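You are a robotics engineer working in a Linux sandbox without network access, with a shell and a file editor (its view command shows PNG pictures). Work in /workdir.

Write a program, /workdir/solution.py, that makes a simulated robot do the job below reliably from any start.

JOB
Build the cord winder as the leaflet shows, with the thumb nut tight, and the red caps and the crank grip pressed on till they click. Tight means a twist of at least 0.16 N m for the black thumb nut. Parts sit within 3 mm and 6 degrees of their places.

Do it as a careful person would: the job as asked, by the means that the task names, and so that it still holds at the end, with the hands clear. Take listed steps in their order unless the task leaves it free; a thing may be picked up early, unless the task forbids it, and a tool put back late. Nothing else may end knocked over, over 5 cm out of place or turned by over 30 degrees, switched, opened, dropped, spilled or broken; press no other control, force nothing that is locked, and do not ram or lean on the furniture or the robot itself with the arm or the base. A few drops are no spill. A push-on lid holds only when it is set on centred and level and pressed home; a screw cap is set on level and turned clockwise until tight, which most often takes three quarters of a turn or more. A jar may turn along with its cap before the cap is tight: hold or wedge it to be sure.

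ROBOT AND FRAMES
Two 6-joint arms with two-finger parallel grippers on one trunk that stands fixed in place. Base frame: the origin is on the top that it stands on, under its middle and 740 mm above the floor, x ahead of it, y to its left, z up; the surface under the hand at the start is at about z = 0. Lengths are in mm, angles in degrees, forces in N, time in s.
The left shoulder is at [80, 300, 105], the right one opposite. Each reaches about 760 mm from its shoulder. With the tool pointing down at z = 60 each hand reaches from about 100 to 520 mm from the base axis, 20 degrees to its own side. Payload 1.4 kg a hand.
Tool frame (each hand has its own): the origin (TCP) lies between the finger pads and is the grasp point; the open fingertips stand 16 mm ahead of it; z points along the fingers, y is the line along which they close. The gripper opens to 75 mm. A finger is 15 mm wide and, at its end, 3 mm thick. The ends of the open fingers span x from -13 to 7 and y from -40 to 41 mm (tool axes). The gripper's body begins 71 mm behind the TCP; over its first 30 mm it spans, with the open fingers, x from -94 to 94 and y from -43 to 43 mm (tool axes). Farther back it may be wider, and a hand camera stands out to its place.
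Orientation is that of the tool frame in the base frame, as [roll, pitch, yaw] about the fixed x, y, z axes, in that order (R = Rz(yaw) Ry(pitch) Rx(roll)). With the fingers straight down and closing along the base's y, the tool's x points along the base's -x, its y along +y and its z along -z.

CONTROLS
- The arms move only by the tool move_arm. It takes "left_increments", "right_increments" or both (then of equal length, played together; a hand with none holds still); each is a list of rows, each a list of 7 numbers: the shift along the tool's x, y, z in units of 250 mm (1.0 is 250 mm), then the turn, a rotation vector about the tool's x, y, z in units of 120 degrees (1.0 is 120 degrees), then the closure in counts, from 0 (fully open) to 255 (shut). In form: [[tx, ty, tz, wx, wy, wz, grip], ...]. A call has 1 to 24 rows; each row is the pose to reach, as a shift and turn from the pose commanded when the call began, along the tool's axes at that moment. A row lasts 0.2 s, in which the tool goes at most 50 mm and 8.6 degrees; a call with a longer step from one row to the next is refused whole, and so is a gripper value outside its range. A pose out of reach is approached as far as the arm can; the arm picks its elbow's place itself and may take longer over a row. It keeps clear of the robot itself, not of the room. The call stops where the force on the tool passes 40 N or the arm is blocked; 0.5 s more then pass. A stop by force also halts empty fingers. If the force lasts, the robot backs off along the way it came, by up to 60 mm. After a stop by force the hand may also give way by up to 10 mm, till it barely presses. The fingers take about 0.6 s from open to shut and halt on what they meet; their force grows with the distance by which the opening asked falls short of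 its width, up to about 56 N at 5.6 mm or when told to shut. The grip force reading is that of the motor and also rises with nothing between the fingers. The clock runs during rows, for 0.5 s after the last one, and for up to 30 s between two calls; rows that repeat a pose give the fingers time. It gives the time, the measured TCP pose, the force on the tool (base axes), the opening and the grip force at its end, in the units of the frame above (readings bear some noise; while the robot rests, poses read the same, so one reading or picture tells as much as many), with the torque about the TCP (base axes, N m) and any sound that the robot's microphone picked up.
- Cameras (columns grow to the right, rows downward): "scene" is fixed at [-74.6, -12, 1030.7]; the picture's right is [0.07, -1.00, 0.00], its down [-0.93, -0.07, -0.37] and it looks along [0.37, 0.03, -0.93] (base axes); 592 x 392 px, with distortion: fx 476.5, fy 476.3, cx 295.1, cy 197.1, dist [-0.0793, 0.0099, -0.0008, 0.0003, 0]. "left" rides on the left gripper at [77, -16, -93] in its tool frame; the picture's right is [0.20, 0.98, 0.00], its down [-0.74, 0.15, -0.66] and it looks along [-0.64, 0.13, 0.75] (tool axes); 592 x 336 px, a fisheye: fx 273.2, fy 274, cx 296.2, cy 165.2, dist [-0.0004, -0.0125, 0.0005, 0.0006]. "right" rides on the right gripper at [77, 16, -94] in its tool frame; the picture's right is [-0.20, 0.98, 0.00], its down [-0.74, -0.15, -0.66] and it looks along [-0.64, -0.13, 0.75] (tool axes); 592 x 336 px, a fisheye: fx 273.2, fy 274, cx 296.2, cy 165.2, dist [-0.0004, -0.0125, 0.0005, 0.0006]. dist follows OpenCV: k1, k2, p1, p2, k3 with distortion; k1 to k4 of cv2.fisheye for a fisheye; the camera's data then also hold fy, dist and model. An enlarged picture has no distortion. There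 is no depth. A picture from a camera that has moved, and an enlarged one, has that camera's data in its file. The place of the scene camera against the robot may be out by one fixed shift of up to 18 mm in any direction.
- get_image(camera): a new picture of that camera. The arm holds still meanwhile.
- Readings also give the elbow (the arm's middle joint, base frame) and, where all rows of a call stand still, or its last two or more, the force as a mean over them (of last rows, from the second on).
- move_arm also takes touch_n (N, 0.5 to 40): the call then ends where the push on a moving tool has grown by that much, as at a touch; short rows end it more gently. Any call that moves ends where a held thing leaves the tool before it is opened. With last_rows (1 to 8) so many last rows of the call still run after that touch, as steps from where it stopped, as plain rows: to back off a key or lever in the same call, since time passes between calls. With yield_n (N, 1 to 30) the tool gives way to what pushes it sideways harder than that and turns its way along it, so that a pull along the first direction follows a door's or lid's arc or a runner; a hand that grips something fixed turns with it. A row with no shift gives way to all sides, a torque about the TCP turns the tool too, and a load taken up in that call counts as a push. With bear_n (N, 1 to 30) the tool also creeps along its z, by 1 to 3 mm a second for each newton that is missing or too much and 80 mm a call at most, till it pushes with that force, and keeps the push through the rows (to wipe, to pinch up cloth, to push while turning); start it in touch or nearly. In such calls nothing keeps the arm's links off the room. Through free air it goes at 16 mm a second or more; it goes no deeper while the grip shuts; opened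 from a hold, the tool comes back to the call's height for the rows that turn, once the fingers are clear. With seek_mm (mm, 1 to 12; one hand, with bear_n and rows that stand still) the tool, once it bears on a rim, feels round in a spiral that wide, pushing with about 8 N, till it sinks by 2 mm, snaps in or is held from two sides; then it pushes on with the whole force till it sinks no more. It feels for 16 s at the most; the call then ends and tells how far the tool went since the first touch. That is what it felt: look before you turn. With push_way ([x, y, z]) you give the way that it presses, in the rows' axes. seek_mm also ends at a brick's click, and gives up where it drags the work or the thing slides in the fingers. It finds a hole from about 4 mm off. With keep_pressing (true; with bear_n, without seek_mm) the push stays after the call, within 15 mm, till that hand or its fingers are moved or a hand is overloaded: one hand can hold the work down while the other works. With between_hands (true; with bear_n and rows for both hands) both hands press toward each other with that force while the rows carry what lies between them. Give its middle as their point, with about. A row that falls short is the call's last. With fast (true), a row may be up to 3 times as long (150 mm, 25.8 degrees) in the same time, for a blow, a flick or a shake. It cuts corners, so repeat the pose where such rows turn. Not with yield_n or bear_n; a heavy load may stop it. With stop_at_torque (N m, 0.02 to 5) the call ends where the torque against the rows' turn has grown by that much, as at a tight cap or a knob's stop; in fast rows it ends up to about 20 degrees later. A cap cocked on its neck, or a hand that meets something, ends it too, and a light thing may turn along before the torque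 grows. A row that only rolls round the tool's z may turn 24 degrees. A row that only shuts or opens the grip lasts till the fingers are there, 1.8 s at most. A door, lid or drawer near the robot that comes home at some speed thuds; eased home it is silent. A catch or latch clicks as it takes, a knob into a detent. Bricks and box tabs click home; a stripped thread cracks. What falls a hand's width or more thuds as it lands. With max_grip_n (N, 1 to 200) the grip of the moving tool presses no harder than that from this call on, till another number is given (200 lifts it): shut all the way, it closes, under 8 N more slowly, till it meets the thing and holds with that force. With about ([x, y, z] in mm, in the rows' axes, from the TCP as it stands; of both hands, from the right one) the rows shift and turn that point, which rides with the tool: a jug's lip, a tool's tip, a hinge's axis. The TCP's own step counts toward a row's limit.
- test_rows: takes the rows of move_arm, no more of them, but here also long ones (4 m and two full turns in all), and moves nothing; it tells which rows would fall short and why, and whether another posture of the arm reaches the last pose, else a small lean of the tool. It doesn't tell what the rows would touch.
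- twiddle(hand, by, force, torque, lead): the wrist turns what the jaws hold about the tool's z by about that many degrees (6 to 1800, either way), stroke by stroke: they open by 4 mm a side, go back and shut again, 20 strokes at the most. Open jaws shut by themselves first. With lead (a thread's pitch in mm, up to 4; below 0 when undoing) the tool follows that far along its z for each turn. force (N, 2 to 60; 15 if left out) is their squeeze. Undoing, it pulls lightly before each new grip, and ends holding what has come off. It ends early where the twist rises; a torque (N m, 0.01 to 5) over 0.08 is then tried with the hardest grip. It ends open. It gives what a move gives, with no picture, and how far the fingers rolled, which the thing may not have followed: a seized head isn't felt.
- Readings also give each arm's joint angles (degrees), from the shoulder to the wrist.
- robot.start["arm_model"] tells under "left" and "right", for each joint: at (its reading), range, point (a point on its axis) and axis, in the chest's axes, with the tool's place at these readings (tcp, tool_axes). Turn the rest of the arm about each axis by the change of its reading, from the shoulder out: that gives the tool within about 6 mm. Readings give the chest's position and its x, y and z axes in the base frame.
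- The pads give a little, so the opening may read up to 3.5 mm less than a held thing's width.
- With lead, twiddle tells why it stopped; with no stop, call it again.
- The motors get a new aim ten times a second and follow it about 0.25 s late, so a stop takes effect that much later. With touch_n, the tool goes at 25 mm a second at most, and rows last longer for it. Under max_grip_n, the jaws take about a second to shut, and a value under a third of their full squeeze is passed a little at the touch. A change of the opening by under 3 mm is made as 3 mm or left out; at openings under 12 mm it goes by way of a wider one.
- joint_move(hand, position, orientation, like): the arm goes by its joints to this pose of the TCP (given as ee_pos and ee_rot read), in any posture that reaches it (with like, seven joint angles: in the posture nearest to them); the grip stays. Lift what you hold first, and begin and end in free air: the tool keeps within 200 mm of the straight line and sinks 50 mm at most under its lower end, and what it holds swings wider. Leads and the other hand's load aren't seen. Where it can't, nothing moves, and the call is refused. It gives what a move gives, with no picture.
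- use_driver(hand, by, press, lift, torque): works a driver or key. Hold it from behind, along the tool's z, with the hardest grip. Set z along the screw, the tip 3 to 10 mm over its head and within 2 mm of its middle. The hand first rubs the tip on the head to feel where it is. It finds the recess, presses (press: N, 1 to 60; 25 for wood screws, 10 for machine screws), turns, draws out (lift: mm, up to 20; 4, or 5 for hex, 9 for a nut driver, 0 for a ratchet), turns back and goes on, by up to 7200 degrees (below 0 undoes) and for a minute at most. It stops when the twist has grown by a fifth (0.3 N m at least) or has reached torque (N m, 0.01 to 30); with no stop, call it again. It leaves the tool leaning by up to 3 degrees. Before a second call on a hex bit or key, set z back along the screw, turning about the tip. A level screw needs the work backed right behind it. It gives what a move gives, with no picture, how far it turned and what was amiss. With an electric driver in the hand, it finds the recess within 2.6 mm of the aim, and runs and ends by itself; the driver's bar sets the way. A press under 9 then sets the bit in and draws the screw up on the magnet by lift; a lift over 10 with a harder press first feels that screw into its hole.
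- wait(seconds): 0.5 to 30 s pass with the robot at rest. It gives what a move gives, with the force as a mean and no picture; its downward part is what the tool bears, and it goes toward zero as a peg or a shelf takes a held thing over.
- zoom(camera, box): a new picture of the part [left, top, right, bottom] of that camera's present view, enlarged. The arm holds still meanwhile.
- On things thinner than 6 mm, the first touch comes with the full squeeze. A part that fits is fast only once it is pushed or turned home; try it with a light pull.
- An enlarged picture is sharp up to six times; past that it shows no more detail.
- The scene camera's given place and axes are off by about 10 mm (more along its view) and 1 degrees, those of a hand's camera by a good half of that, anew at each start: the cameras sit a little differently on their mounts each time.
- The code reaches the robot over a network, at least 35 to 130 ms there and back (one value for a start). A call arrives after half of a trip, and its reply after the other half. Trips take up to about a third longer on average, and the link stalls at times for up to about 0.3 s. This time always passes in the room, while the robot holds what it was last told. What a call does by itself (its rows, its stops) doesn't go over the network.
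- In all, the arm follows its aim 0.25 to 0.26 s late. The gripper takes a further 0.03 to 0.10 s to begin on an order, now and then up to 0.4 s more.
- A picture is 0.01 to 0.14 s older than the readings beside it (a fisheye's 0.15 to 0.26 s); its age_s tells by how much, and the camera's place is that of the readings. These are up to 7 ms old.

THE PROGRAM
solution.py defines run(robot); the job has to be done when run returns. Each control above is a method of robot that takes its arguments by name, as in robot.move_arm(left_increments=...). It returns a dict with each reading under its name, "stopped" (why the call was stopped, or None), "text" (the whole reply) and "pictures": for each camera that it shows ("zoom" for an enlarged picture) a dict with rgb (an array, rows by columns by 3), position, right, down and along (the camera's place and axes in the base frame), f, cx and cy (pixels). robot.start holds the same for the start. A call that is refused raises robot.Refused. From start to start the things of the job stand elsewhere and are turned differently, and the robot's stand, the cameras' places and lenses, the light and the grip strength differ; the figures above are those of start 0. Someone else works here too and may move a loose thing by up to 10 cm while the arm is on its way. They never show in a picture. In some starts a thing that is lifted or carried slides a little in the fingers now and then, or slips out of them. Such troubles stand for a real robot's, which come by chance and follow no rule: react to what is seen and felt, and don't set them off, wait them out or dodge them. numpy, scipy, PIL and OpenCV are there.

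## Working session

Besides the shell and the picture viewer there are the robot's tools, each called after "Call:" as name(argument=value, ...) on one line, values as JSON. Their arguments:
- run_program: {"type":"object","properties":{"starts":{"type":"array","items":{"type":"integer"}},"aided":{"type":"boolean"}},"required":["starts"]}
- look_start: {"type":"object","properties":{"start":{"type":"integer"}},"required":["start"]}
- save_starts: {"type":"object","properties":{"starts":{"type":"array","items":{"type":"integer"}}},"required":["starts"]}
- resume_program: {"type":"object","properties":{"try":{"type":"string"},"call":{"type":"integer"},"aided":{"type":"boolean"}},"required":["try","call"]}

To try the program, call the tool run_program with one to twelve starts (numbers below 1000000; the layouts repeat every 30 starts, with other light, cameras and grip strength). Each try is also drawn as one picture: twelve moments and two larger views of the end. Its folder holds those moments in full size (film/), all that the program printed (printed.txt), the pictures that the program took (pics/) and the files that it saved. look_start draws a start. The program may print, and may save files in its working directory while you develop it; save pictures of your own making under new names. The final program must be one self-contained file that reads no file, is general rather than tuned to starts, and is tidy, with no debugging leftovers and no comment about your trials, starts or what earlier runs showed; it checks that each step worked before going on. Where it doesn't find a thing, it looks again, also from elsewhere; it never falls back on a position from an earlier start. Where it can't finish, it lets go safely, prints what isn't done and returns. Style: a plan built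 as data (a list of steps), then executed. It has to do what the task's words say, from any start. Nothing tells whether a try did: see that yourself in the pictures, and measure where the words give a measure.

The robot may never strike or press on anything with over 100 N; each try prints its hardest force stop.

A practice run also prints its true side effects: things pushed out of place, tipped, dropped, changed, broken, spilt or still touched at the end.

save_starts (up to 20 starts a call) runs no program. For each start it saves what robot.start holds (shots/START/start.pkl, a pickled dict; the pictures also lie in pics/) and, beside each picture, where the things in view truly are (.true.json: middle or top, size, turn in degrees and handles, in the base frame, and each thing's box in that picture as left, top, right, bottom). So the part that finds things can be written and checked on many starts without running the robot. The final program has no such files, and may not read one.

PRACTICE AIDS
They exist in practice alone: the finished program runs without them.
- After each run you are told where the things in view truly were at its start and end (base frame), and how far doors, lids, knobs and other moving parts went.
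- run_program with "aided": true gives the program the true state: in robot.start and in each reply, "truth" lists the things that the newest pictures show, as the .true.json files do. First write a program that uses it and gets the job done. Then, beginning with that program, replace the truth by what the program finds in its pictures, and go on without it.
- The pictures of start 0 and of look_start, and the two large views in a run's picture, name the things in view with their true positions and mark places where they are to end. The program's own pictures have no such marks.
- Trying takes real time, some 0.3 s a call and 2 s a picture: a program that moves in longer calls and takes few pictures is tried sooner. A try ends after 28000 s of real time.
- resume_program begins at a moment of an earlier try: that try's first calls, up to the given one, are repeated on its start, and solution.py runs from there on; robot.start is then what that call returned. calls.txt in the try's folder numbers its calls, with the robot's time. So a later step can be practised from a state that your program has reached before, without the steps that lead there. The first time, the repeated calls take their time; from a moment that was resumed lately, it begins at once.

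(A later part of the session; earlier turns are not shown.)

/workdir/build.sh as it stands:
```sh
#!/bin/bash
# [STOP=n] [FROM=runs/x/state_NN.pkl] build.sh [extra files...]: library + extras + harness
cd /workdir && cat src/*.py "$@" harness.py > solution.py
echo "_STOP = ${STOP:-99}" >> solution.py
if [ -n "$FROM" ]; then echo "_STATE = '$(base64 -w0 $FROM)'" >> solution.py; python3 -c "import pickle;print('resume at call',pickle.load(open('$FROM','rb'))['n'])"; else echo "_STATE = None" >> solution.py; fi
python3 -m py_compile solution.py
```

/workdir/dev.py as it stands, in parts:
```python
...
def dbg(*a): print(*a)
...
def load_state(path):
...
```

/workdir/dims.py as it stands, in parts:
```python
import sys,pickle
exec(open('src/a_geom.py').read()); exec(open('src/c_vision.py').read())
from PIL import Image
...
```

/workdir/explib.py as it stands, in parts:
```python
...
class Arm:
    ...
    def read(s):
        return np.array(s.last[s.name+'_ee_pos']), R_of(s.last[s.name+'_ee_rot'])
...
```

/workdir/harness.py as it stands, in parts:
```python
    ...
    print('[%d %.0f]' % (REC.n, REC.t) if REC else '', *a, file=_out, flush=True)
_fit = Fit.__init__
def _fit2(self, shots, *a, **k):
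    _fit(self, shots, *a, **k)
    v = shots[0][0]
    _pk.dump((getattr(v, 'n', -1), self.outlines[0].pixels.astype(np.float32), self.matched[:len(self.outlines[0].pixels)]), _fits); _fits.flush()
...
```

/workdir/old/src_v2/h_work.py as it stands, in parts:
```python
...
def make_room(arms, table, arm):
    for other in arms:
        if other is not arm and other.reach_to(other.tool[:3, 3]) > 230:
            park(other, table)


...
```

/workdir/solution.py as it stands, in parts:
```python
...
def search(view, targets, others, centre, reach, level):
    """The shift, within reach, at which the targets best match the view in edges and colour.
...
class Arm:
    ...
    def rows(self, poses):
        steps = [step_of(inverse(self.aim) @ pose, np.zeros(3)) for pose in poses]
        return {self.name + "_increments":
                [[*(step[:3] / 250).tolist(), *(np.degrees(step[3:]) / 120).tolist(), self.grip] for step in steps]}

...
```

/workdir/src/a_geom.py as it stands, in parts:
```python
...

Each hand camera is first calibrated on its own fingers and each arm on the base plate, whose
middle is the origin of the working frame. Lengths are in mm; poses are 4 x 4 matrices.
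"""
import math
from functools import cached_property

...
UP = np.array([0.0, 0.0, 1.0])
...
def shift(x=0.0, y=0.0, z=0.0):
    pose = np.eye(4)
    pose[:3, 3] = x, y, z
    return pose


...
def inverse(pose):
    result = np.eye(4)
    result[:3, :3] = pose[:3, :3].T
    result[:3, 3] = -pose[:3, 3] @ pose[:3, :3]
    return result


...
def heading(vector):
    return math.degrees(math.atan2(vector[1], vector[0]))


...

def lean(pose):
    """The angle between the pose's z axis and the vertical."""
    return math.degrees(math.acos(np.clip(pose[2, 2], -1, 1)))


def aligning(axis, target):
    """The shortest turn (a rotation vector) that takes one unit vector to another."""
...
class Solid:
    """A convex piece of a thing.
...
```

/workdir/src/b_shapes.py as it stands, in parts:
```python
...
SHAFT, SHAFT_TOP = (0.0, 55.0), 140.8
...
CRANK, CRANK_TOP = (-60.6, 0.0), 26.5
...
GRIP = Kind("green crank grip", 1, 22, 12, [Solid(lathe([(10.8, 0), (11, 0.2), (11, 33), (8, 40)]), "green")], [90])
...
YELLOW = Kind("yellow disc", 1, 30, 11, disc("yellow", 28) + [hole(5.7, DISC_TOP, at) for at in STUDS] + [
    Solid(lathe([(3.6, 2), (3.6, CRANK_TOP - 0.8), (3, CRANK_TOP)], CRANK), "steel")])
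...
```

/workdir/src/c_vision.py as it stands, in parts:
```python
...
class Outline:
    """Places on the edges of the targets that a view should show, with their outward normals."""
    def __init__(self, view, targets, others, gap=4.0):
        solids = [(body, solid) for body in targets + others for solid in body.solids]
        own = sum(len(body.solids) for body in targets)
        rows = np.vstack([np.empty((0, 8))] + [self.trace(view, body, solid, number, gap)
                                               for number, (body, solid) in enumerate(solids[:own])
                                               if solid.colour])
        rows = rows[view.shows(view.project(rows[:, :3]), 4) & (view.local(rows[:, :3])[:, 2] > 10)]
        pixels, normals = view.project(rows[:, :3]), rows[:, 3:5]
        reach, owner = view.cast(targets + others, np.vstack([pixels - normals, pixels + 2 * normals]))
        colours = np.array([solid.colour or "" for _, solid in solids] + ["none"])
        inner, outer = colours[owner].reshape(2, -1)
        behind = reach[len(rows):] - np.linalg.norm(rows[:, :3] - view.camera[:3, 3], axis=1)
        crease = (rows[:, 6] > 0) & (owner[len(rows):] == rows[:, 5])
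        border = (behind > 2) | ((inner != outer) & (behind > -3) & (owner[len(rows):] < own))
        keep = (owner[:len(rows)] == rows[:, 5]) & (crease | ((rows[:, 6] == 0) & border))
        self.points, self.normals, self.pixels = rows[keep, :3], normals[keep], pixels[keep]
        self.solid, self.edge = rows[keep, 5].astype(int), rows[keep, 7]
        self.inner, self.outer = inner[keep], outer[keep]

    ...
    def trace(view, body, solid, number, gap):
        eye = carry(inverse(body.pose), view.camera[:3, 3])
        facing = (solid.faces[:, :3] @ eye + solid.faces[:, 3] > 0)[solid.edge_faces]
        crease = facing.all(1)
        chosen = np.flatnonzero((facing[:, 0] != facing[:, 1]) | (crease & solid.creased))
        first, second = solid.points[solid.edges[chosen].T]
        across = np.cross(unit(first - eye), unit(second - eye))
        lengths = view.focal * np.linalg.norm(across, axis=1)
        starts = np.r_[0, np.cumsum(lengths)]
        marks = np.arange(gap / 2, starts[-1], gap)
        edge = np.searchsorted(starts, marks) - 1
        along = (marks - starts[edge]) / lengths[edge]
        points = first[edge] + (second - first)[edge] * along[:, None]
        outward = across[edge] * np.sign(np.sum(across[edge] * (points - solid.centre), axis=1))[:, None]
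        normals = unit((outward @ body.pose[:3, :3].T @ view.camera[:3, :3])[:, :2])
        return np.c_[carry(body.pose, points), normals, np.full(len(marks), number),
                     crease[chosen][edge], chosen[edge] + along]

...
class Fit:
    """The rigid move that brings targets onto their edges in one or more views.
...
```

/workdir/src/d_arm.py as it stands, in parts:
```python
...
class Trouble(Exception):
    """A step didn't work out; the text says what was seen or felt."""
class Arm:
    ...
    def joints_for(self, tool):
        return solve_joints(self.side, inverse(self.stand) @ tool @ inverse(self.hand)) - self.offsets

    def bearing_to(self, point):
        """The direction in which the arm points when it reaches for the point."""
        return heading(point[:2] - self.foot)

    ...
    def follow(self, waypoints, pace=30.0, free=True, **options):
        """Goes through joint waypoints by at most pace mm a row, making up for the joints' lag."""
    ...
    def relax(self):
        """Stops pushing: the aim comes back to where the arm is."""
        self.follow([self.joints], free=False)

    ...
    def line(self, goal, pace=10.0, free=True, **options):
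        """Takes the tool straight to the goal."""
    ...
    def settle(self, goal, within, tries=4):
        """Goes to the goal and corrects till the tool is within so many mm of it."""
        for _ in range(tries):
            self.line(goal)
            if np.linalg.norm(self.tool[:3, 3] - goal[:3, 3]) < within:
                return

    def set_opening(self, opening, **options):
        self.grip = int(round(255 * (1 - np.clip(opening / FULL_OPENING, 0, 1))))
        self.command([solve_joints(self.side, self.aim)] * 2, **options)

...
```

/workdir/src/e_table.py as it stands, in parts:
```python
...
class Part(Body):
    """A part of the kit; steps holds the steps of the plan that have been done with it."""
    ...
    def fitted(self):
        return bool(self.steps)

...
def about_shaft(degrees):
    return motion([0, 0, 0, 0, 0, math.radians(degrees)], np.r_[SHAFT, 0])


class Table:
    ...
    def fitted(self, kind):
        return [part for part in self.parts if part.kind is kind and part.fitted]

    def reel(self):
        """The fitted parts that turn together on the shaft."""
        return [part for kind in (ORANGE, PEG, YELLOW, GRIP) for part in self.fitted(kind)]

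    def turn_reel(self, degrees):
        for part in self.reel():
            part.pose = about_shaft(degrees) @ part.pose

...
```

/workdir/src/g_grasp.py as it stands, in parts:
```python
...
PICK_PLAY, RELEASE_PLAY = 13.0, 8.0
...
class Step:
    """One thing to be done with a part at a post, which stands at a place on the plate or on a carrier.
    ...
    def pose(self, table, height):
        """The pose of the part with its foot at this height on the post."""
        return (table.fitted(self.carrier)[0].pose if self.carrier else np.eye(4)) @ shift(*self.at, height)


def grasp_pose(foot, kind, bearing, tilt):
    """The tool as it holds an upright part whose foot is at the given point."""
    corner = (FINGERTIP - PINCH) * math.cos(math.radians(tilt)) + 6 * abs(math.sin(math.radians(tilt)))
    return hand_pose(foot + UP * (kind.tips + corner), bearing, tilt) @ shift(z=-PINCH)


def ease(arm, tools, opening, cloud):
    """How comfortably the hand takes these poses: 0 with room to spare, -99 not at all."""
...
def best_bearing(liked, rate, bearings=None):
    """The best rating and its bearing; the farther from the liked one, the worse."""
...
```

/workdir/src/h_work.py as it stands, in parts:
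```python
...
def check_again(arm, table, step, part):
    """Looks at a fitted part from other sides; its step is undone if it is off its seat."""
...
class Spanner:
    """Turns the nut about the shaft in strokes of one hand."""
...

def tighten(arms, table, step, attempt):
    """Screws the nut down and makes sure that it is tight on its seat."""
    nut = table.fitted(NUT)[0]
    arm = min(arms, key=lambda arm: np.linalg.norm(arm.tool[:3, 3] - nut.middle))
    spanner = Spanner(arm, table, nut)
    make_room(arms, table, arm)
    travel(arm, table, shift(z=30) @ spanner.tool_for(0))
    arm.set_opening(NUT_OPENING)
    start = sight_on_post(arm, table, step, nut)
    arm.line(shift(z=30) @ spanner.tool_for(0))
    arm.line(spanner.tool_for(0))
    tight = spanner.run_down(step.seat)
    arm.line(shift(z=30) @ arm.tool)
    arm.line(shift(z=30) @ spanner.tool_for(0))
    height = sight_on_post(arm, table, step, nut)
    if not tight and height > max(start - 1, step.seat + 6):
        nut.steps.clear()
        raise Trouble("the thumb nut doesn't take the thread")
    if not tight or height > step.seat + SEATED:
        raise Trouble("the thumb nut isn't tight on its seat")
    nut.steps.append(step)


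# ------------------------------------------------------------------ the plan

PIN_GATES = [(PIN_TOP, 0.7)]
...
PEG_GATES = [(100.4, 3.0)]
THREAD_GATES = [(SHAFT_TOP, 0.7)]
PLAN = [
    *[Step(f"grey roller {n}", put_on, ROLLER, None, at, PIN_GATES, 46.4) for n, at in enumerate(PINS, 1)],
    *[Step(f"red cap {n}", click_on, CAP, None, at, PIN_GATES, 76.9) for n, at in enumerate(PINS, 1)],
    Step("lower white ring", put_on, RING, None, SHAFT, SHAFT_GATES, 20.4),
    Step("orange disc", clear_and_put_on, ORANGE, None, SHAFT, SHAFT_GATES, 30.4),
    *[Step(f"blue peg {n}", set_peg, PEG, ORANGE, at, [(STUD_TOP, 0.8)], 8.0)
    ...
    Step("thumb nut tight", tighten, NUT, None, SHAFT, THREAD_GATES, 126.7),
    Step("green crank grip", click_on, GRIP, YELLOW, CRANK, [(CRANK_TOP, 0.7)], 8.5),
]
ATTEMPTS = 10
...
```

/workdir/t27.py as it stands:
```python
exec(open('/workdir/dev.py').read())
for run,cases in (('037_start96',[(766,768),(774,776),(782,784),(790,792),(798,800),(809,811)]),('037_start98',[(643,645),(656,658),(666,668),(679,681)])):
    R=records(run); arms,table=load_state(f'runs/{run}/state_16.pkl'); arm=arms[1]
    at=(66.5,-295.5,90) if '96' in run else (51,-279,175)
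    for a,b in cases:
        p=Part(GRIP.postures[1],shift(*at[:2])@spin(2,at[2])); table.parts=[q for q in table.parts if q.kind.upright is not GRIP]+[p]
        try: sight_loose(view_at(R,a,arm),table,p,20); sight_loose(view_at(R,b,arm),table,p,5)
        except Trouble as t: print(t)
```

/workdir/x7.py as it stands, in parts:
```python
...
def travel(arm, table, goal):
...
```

View /workdir/start0/pics/000_scene.png

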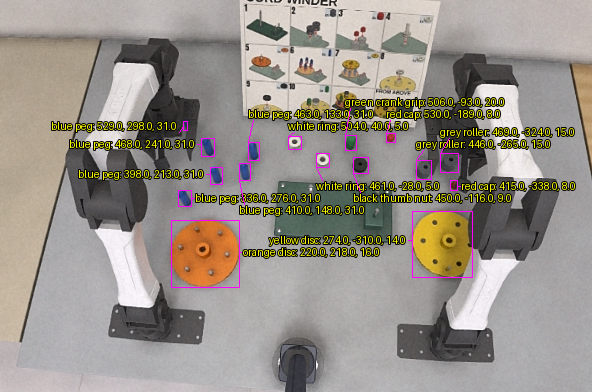

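```bash
cd /workdir && python3 - <<'E'
p='src/h_work.py'; s=open(p).read()
s=s.replace('''# ------------------------------------------------------------------ the plan
''','''# ------------------------------------------------------------------ turning the crank to the front

CRANK_OPENING, CRANK_GRIP, CRANK_STROKE = GRIP.width + PICK_PLAY, 8.0, 66.0


def crank_angle(table):
    return heading(table.fitted(YELLOW)[0].pose[:2, 0])


def crank_stroke(table, bearing):
    """Poses of a hand that holds the grip and turns the crank toward the front, as far as one stroke goes."""
    tool = grasp_pose(table.fitted(GRIP)[0].pose[:3, 3] + 3 * UP, GRIP, bearing, 20)
    turn = np.clip(-crank_angle(table), -CRANK_STROKE, CRANK_STROKE)
    return [about_shaft(turn * share) @ tool for share in np.linspace(0, 1, 9)]


def turn_crank(arm, table, step, bearing):
    """One stroke, between two looks. The hand bears down a little, so as not to pull at the grip."""
    grip = table.fitted(GRIP)[0]
    travel(arm, table, shift(z=35) @ crank_stroke(table, bearing)[0])
    arm.set_opening(CRANK_OPENING)
    check_again(arm, table, step, grip)
    stroke = crank_stroke(table, bearing)
    arm.line(shift(z=35) @ stroke[0])
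    arm.settle(stroke[0], 1.5, 3)
    arm.set_opening(0, max_grip_n=CRANK_GRIP)
    start = arm.tool
    try:
        arm.follow([arm.joints_for(shift(z=start[2, 3] - tool[2, 3] - 1.5) @ tool) for tool in stroke[1:]], 8, False)
        dbg('cranked', arm.opening, arm.tool[:3, 3] - stroke[-1][:3, 3], arm.tool[2, 3] - start[2, 3], 'F', arm.reply[arm.name + '_force'])
        arm.relax()
    finally:
        table.turn_reel(heading((arm.tool @ inverse(start))[:2, 0]))
        arm.set_opening(CRANK_OPENING)
    arm.line(shift(z=35) @ arm.tool)
    check_again(arm, table, step, grip)


def crank_to_front(arms, table, step, attempt):
    """Turns the reel by its grip till it stands as in the leaflet's view from above."""
    grip, cloud = table.fitted(GRIP)[0], table.cloud(table.reel())

    def best_hold(arm):
        middle = arm.bearing_to(grip.middle) + np.clip(crank_angle(table), -CRANK_STROKE, CRANK_STROKE) / 2
        return best_bearing(middle, lambda bearing: ease(arm, crank_stroke(table, bearing)[::4], CRANK_OPENING, cloud))

    for stroke in range(6):
        dbg('CRANK at %.1f' % crank_angle(table))
        if abs(crank_angle(table)) < 1.2 + 0.3 * stroke:
            grip.steps.append(step)
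            return
        (rating, bearing), arm = max(((best_hold(arm), arm) for arm in arms), key=lambda option: option[0])
        dbg('   hold', arm.name, '%.0f %.1f' % (bearing, rating))
        if rating < -45:
            break
        make_room(arms, table, arm)
        turn_crank(arm, table, step, bearing)
    raise Trouble("the crank doesn't come to the front")


# ------------------------------------------------------------------ the plan
''')
s=s.replace('''THREAD_GATES = [(SHAFT_TOP, 0.7)]
''','''THREAD_GATES = [(SHAFT_TOP, 0.7)]
CRANK_GATES = [(CRANK_TOP, 0.7)]
''')
s=s.replace('''    Step("green crank grip", click_on, GRIP, YELLOW, CRANK, [(CRANK_TOP, 0.7)], 8.5),
''','''    Step("green crank grip", click_on, GRIP, YELLOW, CRANK, CRANK_GATES, 8.5),
    Step("crank to the front", crank_to_front, GRIP, YELLOW, CRANK, CRANK_GATES, 8.5),
''')
open(p,'w').write(s)
E
cat > t29.py <<'E'
exec(open('/workdir/dev.py').read())
arms,table=load_state('runs/039_start127/state_16.pkl'); step=PLAN[16]
table.parts=[p for p in table.parts if p.fitted]; grip=Part(GRIP,step.pose(table,step.seat)); grip.steps=[step]; table.parts.append(grip)
print(crank_angle(table))
for a in list(range(-180,181,30))+[3,-3]:
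    table.turn_reel(a-crank_angle(table)); cloud=table.cloud(table.reel())
    def best_hold(arm):
        middle = arm.bearing_to(grip.middle) + np.clip(crank_angle(table), -CRANK_STROKE, CRANK_STROKE) / 2
        r,b=best_bearing(middle, lambda bearing: ease(arm, crank_stroke(table, bearing)[::4], CRANK_OPENING, cloud)); return '%s %.1f %.0f (%.0f)'%(arm.name,r,b,b-middle)
    print(a,[best_hold(arm) for arm in arms])
E
python3 t29.py; FROM=runs/039_start127/state_16.pkl ./build.sh
```

```text
124.07015190944709
-180 ['left 0.0 -76 (0)', 'right 0.0 8 (0)']
-150 ['left 0.0 -74 (0)', 'right 0.0 12 (0)']
-120 ['left 0.0 -73 (0)', 'right 0.0 16 (0)']
-90 ['left 0.0 -75 (0)', 'right 0.0 19 (0)']
-60 ['left 0.0 -77 (0)', 'right 0.0 25 (0)']
-30 ['left 0.0 -67 (0)', 'right 0.0 40 (0)']
0 ['left 0.0 -56 (0)', 'right 0.0 54 (0)']
30 ['left 0.0 -42 (0)', 'right 0.0 65 (0)']
60 ['left 0.0 -26 (0)', 'right 0.0 75 (0)']
90 ['left 0.0 -21 (0)', 'right 0.0 73 (0)']
120 ['left 0.0 -17 (0)', 'right 0.0 71 (0)']
150 ['left 0.0 -13 (0)', 'right 0.0 72 (0)']
180 ['left 0.0 -76 (0)', 'right 0.0 8 (0)']
3 ['left 0.0 -55 (0)', 'right 0.0 55 (0)']
-3 ['left 0.0 -57 (0)', 'right 0.0 53 (0)']
resume at call 566
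```

```bash
cd /workdir && python3 - <<'E'
p='src/h_work.py'; s=open(p).read()
a=s.index('def turn_crank('); b=s.index('# ------------------------------------------------------------------ the plan')
s=s[:a]+'''def turn_crank(arm, table, step):
    """One stroke, between two looks. The hand bears down a little, so as not to pull at the grip."""
    grip, cloud = table.fitted(GRIP)[0], table.cloud(table.reel())
    liked = arm.bearing_to(grip.middle) + np.clip(crank_angle(table), -CRANK_STROKE, CRANK_STROKE) / 2
    _, bearing = best_bearing(liked, lambda bearing: ease(arm, crank_stroke(table, bearing)[::4], CRANK_OPENING, cloud))
    travel(arm, table, shift(z=35) @ crank_stroke(table, bearing)[0])
    arm.set_opening(CRANK_OPENING)
    check_again(arm, table, step, grip)
    stroke = crank_stroke(table, bearing)
    arm.line(shift(z=35) @ stroke[0])
    arm.settle(stroke[0], 1.5, 3)
    arm.set_opening(0, max_grip_n=CRANK_GRIP)
    start = arm.tool
    try:
        way = [arm.joints_for(shift(z=start[2, 3] - tool[2, 3] - 1.5) @ tool) for tool in stroke[1:]]
        arm.follow(way, 8, free=False)
        dbg('cranked', arm.opening, arm.tool[:3, 3] - stroke[-1][:3, 3], arm.tool[2, 3] - start[2, 3], 'F', arm.reply[arm.name + '_force'])
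        arm.relax()
    finally:
        table.turn_reel(heading((arm.tool @ inverse(start))[:2, 0]))
        arm.set_opening(CRANK_OPENING)
    arm.line(shift(z=35) @ arm.tool)
    check_again(arm, table, step, grip)


def crank_to_front(arms, table, step, attempt):
    """Turns the reel by its grip till it stands as in the leaflet's view from above."""
    grip = table.fitted(GRIP)[0]
    arm = nearest_arm(arms, table, grip)
    for strokes in range(6):
        dbg('CRANK at %.1f' % crank_angle(table))
        if abs(crank_angle(table)) < 1.2 + 0.3 * strokes:
            grip.steps.append(step)
            return
        turn_crank(arm, table, step)
    raise Trouble("the crank doesn't come to the front")


'''+s[b:]
s=s.replace('''def tighten(arms, table, step, attempt):''','''def nearest_arm(arms, table, part):
    """The arm whose hand is nearest to the part; the other one makes room for it."""
    arm = min(arms, key=lambda arm: np.linalg.norm(arm.tool[:3, 3] - part.middle))
    make_room(arms, table, arm)
    return arm


def tighten(arms, table, step, attempt):''')
s=s.replace('''    arm = min(arms, key=lambda arm: np.linalg.norm(arm.tool[:3, 3] - nut.middle))
    spanner = Spanner(arm, table, nut)
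    make_room(arms, table, arm)
''','''    arm = nearest_arm(arms, table, nut)
    spanner = Spanner(arm, table, nut)
''')
open(p,'w').write(s)
E
FROM=runs/039_start127/state_16.pkl ./build.sh
```

```text
resume at call 566
```

Call:
resume_program(try="039_start127", call=566)

```text
start 127: the program ran to its end; ended at 955 s after 60 calls; force stops 0; side effects: none; picture: runs/040_start127/film.png
truly, at the start (base frame, mm): orange disc middle [230.0, 218.0, 16.0], turned -119.0 degrees; yellow disc middle [254.0, -323.0, 14.0], turned -57.0 degrees; white ring middle [463.0, 82.0, 5.0], turned -100.0 degrees; white ring middle [438.0, 28.0, 5.0], turned -69.0 degrees; blue peg middle [382.0, 240.0, 31.0], turned -80.0 degrees; blue peg middle [377.0, 185.0, 31.0], turned -121.0 degrees; blue peg middle [366.0, 125.0, 31.0], turned -86.0 degrees; blue peg middle [550.0, 237.0, 31.0], turned -79.0 degrees; blue peg middle [508.0, 226.0, 31.0], turned -86.0 degrees; blue peg middle [450.0, 133.0, 31.0], turned -91.0 degrees; grey roller middle [406.0, -243.0, 15.0], turned -126.0 degrees; grey roller middle [438.0, -314.0, 15.0], turned -113.0 degrees; black thumb nut middle [480.0, -76.0, 9.0], turned -100.0 degrees; green crank grip middle [464.0, -126.0, 20.0], turned -90.0 degrees; red cap middle [480.0, -244.0, 8.0], turned -58.0 degrees; red cap middle [385.0, -305.0, 8.0], turned -105.0 degrees
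truly, at the end (base frame, mm): orange disc middle [333.0, -5.0, 46.0], turned 92.0 degrees; yellow disc middle [333.0, -5.0, 102.0], turned -89.0 degrees; white ring middle [333.0, -5.0, 121.0], turned 118.0 degrees; white ring middle [333.0, -5.0, 25.0], turned -71.0 degrees; blue peg middle [289.0, -33.0, 69.0], turned 165.0 degrees; blue peg middle [287.0, 19.0, 69.0], turned 77.0 degrees; blue peg middle [334.0, -57.0, 69.0], turned 122.0 degrees; blue peg middle [377.0, 22.0, 69.0], turned 74.0 degrees; blue peg middle [378.0, -30.0, 69.0], turned 148.0 degrees; blue peg middle [331.0, 47.0, 69.0], turned 125.0 degrees; grey roller middle [354.0, -145.0, 61.0], turned -107.0 degrees; grey roller middle [312.0, -145.0, 61.0], turned -96.0 degrees; black thumb nut middle [333.0, -5.0, 136.0], turned -99.0 degrees; green crank grip middle [273.0, -6.0, 116.0], turned 138.0 degrees; red cap middle [354.0, -145.0, 85.0], turned -77.0 degrees
```

```bash
cd /workdir && grep -A40 'pressed 8' runs/040_start127/out.txt | cut -c1-170
```

```text
[585 888] pressed 8 -1.1 [-0.51 -1.36] F [1.6, 1.2, 7.9] lean 0.3
[586 889] pressed 12 -2.0 [-0.55 -0.89] F [-0.5, 0.7, 10.8] lean 0.2
[587 890] HEARD snap
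[587 890] pressed 16 -3.3 [-1.7  -0.62] F [1.3, -0.6, 14.3] lean 0.3
[591 895] fixture q 0.85 n 217 [ 0.02  0.55 -0.15] [ 0.14 -0.12  0.06]
[591 895]    reel q 0.93 [0.21 0.24 0.07] [-0.1   0.25  0.05] rough 1
[591 895] SEATED green crank grip q 0.92 -0.2
[591 895] state 17 saved at call 591
[591 895] CRANK at 124.5
[594 898] fixture q 0.87 n 445 [-1.05 -0.26  0.42] [0.03 0.03 0.15]
[594 898]    reel q 0.83 [-0.07  0.42 -0.31] [-0.19 -0.05 -0.25] rough 0
[594 898] SEATED crank to the front q 0.86 +0.0
[599 910] cranked 21.4 [ 2.03 -1.05 -1.95] -0.7280974829738085 F [-0.3, -1.5, -0.6]
[603 914] fixture q 0.85 n 503 [ 1.   -0.55  0.53] [0.09 0.   0.1 ]
[603 914]    reel q 0.72 [ 0.15  0.04 -0.19] [-0.13  0.05 -1.21] rough 3
[603 914] SEATED crank to the front q 0.91 +0.1
[603 914] CRANK at 60.0
[606 919] fixture q 0.85 n 515 [-1.01 -1.01  0.49] [-0.04 -0.1   0.07]
[606 919]    reel q 0.79 [ 0.02 -0.16  0.12] [-0.02  0.09 -0.37] rough 1
[606 919] SEATED crank to the front q 0.86 -0.1
[610 929] cranked 21.8 [-0.13 -0.56 -1.83] -0.36290725316824535 F [-1.7, -3.2, -0.1]
[614 933] fixture q 0.84 n 592 [-0.51  1.56  0.02] [ 0.14 -0.09 -0.48]
[614 933]    reel q 0.81 [ 0.28  0.02 -0.21] [-0.02  0.12  0.07] rough 2
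[614 933] SEATED crank to the front q 0.89 +0.1
[614 933] CRANK at 2.1
[617 937] fixture q 0.80 n 494 [-0.64 -0.54  0.45] [ 0.07  0.17 -0.03]
[617 937]    reel q 0.64 [ 0.08  0.06 -0.08] [ 0.08 -0.04 -0.35] rough 0
[617 937] SEATED crank to the front q 0.91 -0.2
[621 946] cranked 21.4 [-0.79 -1.2  -0.68] -0.09912861495007519 F [-2.0, -0.9, 0.4]
[625 950] fixture q 0.87 n 509 [-1.45  0.47  0.2 ] [-0.23 -0.06 -0.07]
[625 950]    reel q 0.74 [0.13 0.13 0.05] [-0.28 -0.11  0.04] rough 1
[625 950] SEATED crank to the front q 0.91 -0.1
[625 950] CRANK at 1.7
[626 955] real time 270.11061239242554
```

```bash
cd /workdir && python3 - <<'E'
p='src/h_work.py'; s=open(p).read()
s=s.replace('''CRANK_OPENING, CRANK_GRIP, CRANK_STROKE = GRIP.width + PICK_PLAY, 8.0, 66.0
''','''CRANK_OPENING, CRANK_GRIP = GRIP.width + PICK_PLAY, 8.0
# The longest stroke, and how far the reel trails the soft arm in one (degrees).
CRANK_STROKE, CRANK_LAG = 68.0, 1.5
''')
s=s.replace('''    turn = np.clip(-crank_angle(table), -CRANK_STROKE, CRANK_STROKE)
    return [about_shaft(turn * share) @ tool for share in np.linspace(0, 1, 9)]
''','''    turn = -np.sign(crank_angle(table)) * min(abs(crank_angle(table)) + CRANK_LAG, CRANK_STROKE)
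    return [about_shaft(turn * share) @ tool for share in np.linspace(0, 1, 9)]
''')
s=s.replace('< 1.2 + 0.3 * strokes','< 1.5 + 0.3 * strokes')
open(p,'w').write(s)
E
cat > final.sh <<'E'
#!/bin/bash
cd /workdir && cat src/*.py | grep -v '^ *dbg(' > solution.py && python3 -m py_compile solution.py && python3 lint.py
E
cat > lint.py <<'E'
import ast,re,builtins,symtable
src=open('/workdir/solution.py').read(); tree=ast.parse(src)
print(len(src.splitlines()),'lines')
for n,l in enumerate(src.splitlines(),1):
    if len(l)>120 or l!=l.rstrip() or re.search(r'dbg|_tb|_step\(|_save|pickle|open\(',l): print('LINE',n,len(l),l[:90])
loads=[n.id for n in ast.walk(tree) if isinstance(n,ast.Name) and isinstance(n.ctx,ast.Load)]
attrs=[n.attr for n in ast.walk(tree) if isinstance(n,ast.Attribute) and isinstance(n.ctx,ast.Load)]
top=symtable.symtable(src,'s','exec'); G={s.get_name() for s in top.get_symbols() if s.is_assigned() or s.is_imported() or s.is_namespace()}
print('unused globals',[g for g in G if g not in loads])
print('unused attrs',{n.attr for n in ast.walk(tree) if isinstance(n,ast.Attribute) and isinstance(n.ctx,ast.Store) and n.attr not in attrs})
for c in ast.walk(tree):
    if isinstance(c,ast.ClassDef):
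        for f in c.body:
            if isinstance(f,ast.FunctionDef) and f.name not in attrs and f.name!='__init__': print('unused method',c.name,f.name)
    if isinstance(c,ast.FunctionDef):
        L={n.id for n in ast.walk(c) if isinstance(n,ast.Name) and isinstance(n.ctx,ast.Load)}
        S={n.id for n in ast.walk(c) if isinstance(n,ast.Name) and isinstance(n.ctx,ast.Store)}|{a.arg for a in c.args.args}
        if S-L-{'_','self'}: print('unused locals',c.name,S-L-{'_','self'})
def walk(t):
    for s in t.get_symbols():
        if s.is_global() and s.is_referenced() and s.get_name() not in G and not hasattr(builtins,s.get_name()): print('UNDEFINED',t.get_name(),s.get_name())
    for c in t.get_children(): walk(c)
walk(top)
E
chmod +x final.sh && ./final.sh; grep -n '^ *#' solution.py | grep -v -- '-----'
```

```text
2197 lines
LINE 324 121 WEBS = {side: [Solid(np.array([(-30, 0, -8), (-30, 6, -8), (-94, 0, -54), (-94, 25, -54), 
unused globals ['lean']
unused attrs {'edge'}
unused locals tighten {'attempt'}
unused locals crank_to_front {'attempt'}
unused locals mask {'weight'}
314:# Cross-sections of the finger on the +y side, from its tip to its root.
323:# The web from the back of each finger to its slide, which the camera doesn't see.
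348:# How much a pixel looks like each colour, from the logarithms of its red and blue over its
349:# green and of its brightness, all against the grey of the table.
552:# How much larger or smaller than its model a solid may look at close range.
646:# How far each joint trails its command while it slides (degrees).
648:# The stiffness of each joint's servo (N m a radian).
650:# How far a joint is sent back before a small move, so that it doesn't stick (degrees).
652:# How far the arm's calibration may go: its stand (shift, turn), joints 2 to 6, the hand (shift, turn)
653:# and the lean of its foot.
1041:# Where to look for the plate (robot's frame, for the left arm), and the views of it that fix the
1042:# arm's calibration: (swing, tilt, height).
1275:# Places to look at for loose parts (for the left arm): x, y and the hand's tilt.
1328:# Poses (for the left arm) in which a camera is calibrated on the fingers: the place, the bearing and the tilt.
1358:# The hand's tilt and its swing from the arm's own direction that are liked best at each new attempt.
1361:# A fallen part is taken with this tilt, from the side of its top, and put down with the opposite one.
1485:# How far from the shaft a part has to stand for a hand to get at it once the reel is there.
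1565:# How far a held part may be from where it is thought to be, along and about axes of which y crosses
1566:# the pads and z is the part's own: in a fresh hold, at a later look, and after a slide.
1729:# How far the winder may be from where the arm takes it to be: at a first look and at a later one.
2073:# The longest stroke, and how far the reel trails the soft arm in one (degrees).
```

```bash
cd /workdir && python3 - <<'E'
p='src/a_geom.py'; s=open(p).read()
lean='''def lean(pose):
    """The angle between the pose's z axis and the vertical."""
    return math.degrees(math.acos(np.clip(pose[2, 2], -1, 1)))


'''
assert lean in s; s=s.replace(lean,'')
s=s.replace('''Each hand camera is first calibrated on its own fingers and each arm on the base plate, whose
middle is the origin of the working frame. Lengths are in mm; poses are 4 x 4 matrices.
''','''Each hand camera is first calibrated on its own fingers and each arm on the base plate, whose
middle is the origin of the working frame. Then the steps of PLAN, near the end of this file, are
done in order, each being checked and, if need be, tried again. Lengths are in mm; poses are
4 x 4 matrices.
''')
open(p,'w').write(s)
for p in ('harness.py','dev.py'): open(p,'a').write('\n'+lean)
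p='src/c_vision.py'; s=open(p).read()
s=s.replace('np.empty((0, 8))','np.empty((0, 7))')
s=s.replace('self.solid, self.edge = rows[keep, 5].astype(int), rows[keep, 7]\n        self.inner, self.outer = inner[keep], outer[keep]','self.solid, self.inner, self.outer = rows[keep, 5].astype(int), inner[keep], outer[keep]')
s=s.replace('''np.full(len(marks), number),
                     crease[chosen][edge], chosen[edge] + along]''','''np.full(len(marks), number), crease[chosen][edge]]''')
open(p,'w').write(s)
p='src/b_shapes.py'; s=open(p).read()
a=s.index('WEBS = {'); b=s.index('PALM =')
s=s[:a]+'''WEB = np.array([(-30, 0, -8), (-30, 6, -8), (-94, 0, -54), (-94, 25, -54), (-30, 0, -57), (-30, 25, -57)])
WEBS = {side: [Solid(WEB * [1, side, 1])] for side in (1, -1)}
'''+s[b:]
open(p,'w').write(s)
E
grep -n 'self.outlines' src/*.py; ./final.sh; python3 t27.py | head -4; sed -n '/the plan$/,$p' solution.py
```

```text
src/c_vision.py:246:        columns, self.outlines = [], []
src/c_vision.py:255:            self.outlines.append(outline)
2192 lines
unused globals []
unused attrs set()
unused locals tighten {'attempt'}
unused locals crank_to_front {'attempt'}
unused locals mask {'weight'}
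sight green crank grip [-2.35  0.76  2.26] merit 0.19 q 0.81
sight green crank grip [0.39 0.16 4.12] merit 0.08 q 0.94
sight green crank grip [-2.53 -5.61 -0.09] merit 0.11 q 0.84
sight green crank grip [0.98 6.67 2.76] merit 0.03 q 0.96
# ------------------------------------------------------------------ the plan

PIN_GATES = [(PIN_TOP, 0.7)]
SHAFT_GATES = [(SHAFT_TOP, 1.5), (126.7, 1.3)]
PEG_GATES = [(100.4, 3.0)]
THREAD_GATES = [(SHAFT_TOP, 0.7)]
CRANK_GATES = [(CRANK_TOP, 0.7)]
PLAN = [
    *[Step(f"grey roller {n}", put_on, ROLLER, None, at, PIN_GATES, 46.4) for n, at in enumerate(PINS, 1)],
    *[Step(f"red cap {n}", click_on, CAP, None, at, PIN_GATES, 76.9) for n, at in enumerate(PINS, 1)],
    Step("lower white ring", put_on, RING, None, SHAFT, SHAFT_GATES, 20.4),
    Step("orange disc", clear_and_put_on, ORANGE, None, SHAFT, SHAFT_GATES, 30.4),
    *[Step(f"blue peg {n}", set_peg, PEG, ORANGE, at, [(STUD_TOP, 0.8)], 8.0)
      for n, at in enumerate(sorted(STUDS, key=lambda at: at[1] - at[0]), 1)],
    Step("yellow disc", put_on, YELLOW, None, SHAFT, SHAFT_GATES + PEG_GATES, 88.4),
    Step("upper white ring", put_on, RING, None, SHAFT, SHAFT_GATES, 116.4),
    Step("thumb nut on the shaft", put_on, NUT, None, SHAFT, THREAD_GATES, 134.3),
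    Step("thumb nut tight", tighten, NUT, None, SHAFT, THREAD_GATES, 126.7),
    Step("green crank grip", click_on, GRIP, YELLOW, CRANK, CRANK_GATES, 8.5),
    Step("crank to the front", crank_to_front, GRIP, YELLOW, CRANK, CRANK_GATES, 8.5),
]
ATTEMPTS = 10


def undone(table):
    return [step for step in PLAN if not any(step in part.steps for part in table.parts)]


def empty_hands(arms, table):
    """Puts down what the hands still hold, and notes where they lost what they don't."""
    for arm in arms:
        if arm.load and arm.grips(arm.load.kind):
            arm.relax()
            put_down(arm, table)
        elif arm.load:
            arm.load = None
            table.hints.append(arm.tool[:3, 3] * [1, 1, 0])


def execute(arms, table, mishaps):
    """Does the plan's steps in their order; one that fails is tried again, up to a point."""
    attempts = dict.fromkeys(PLAN, 0)
    while undone(table) and max(attempts.values()) < ATTEMPTS:
        step = undone(table)[0]
        try:
            empty_hands(arms, table)
            find_missing(arms, table)
            step.action(arms, table, step, attempts[step])
        except mishaps as trouble:
            print(f"{step.name}: {trouble}")
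            attempts[step] += 1


def stand_clear(arms, table, mishaps):
    for arm in arms:
        try:
            empty_hands([arm], table)
            park(arm, table)
        except mishaps as trouble:
            print(f"The {arm.name} hand can't stand clear: {trouble}")


def run(robot):
    arms, table = [Arm(robot, name) for name in SIDES], Table()
    mishaps = (Trouble, robot.Refused, ValueError)
    try:
        survey(arms, table)
    except mishaps as trouble:
        print(f"Nothing is built: {trouble}")
        return
    execute(arms, table, mishaps)
    stand_clear(arms, table, mishaps)
    left = [step.name for step in undone(table)]
    print("Not done: " + ", ".join(left) if left else "The cord winder is built.")
```

```bash
cd /workdir && python3 - <<'E'
p='src/c_vision.py'; s=open(p).read()
s=s.replace('columns, self.outlines = [], []','columns = []').replace('            self.outlines.append(outline)\n','')
open(p,'w').write(s)
p='harness.py'; s=open(p).read()
s=s.replace('''    _fit(self, shots, *a, **k)
''','''    _fit(self, shots, *a, **k); self.outlines = _OL[-len(shots):]
''').replace('''_fit = Fit.__init__
''','''_fit = Fit.__init__; _OL = []; _ol = Outline.__init__
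def _ol2(self, *a, **k):
    _ol(self, *a, **k); _OL[:] = _OL[-3:] + [self]
Outline.__init__ = _ol2
''')
open(p,'w').write(s)
E
./final.sh && python3 t27.py | head -2 && mkdir -p old/src_v8 && cp src/*.py old/src_v8/ && cp solution.py old/final_v8.py && python3 -c "import solution; print(len(solution.PLAN),'steps')" && free -m | head -2
```

```text
2191 lines
unused globals []
unused attrs set()
unused locals tighten {'attempt'}
unused locals crank_to_front {'attempt'}
unused locals mask {'weight'}
sight green crank grip [-2.35  0.76  2.26] merit 0.19 q 0.81
sight green crank grip [0.39 0.16 4.12] merit 0.08 q 0.94
18 steps
               total        used        free      shared  buff/cache   available
Mem:            3984         426        3375          13         435        3558
```

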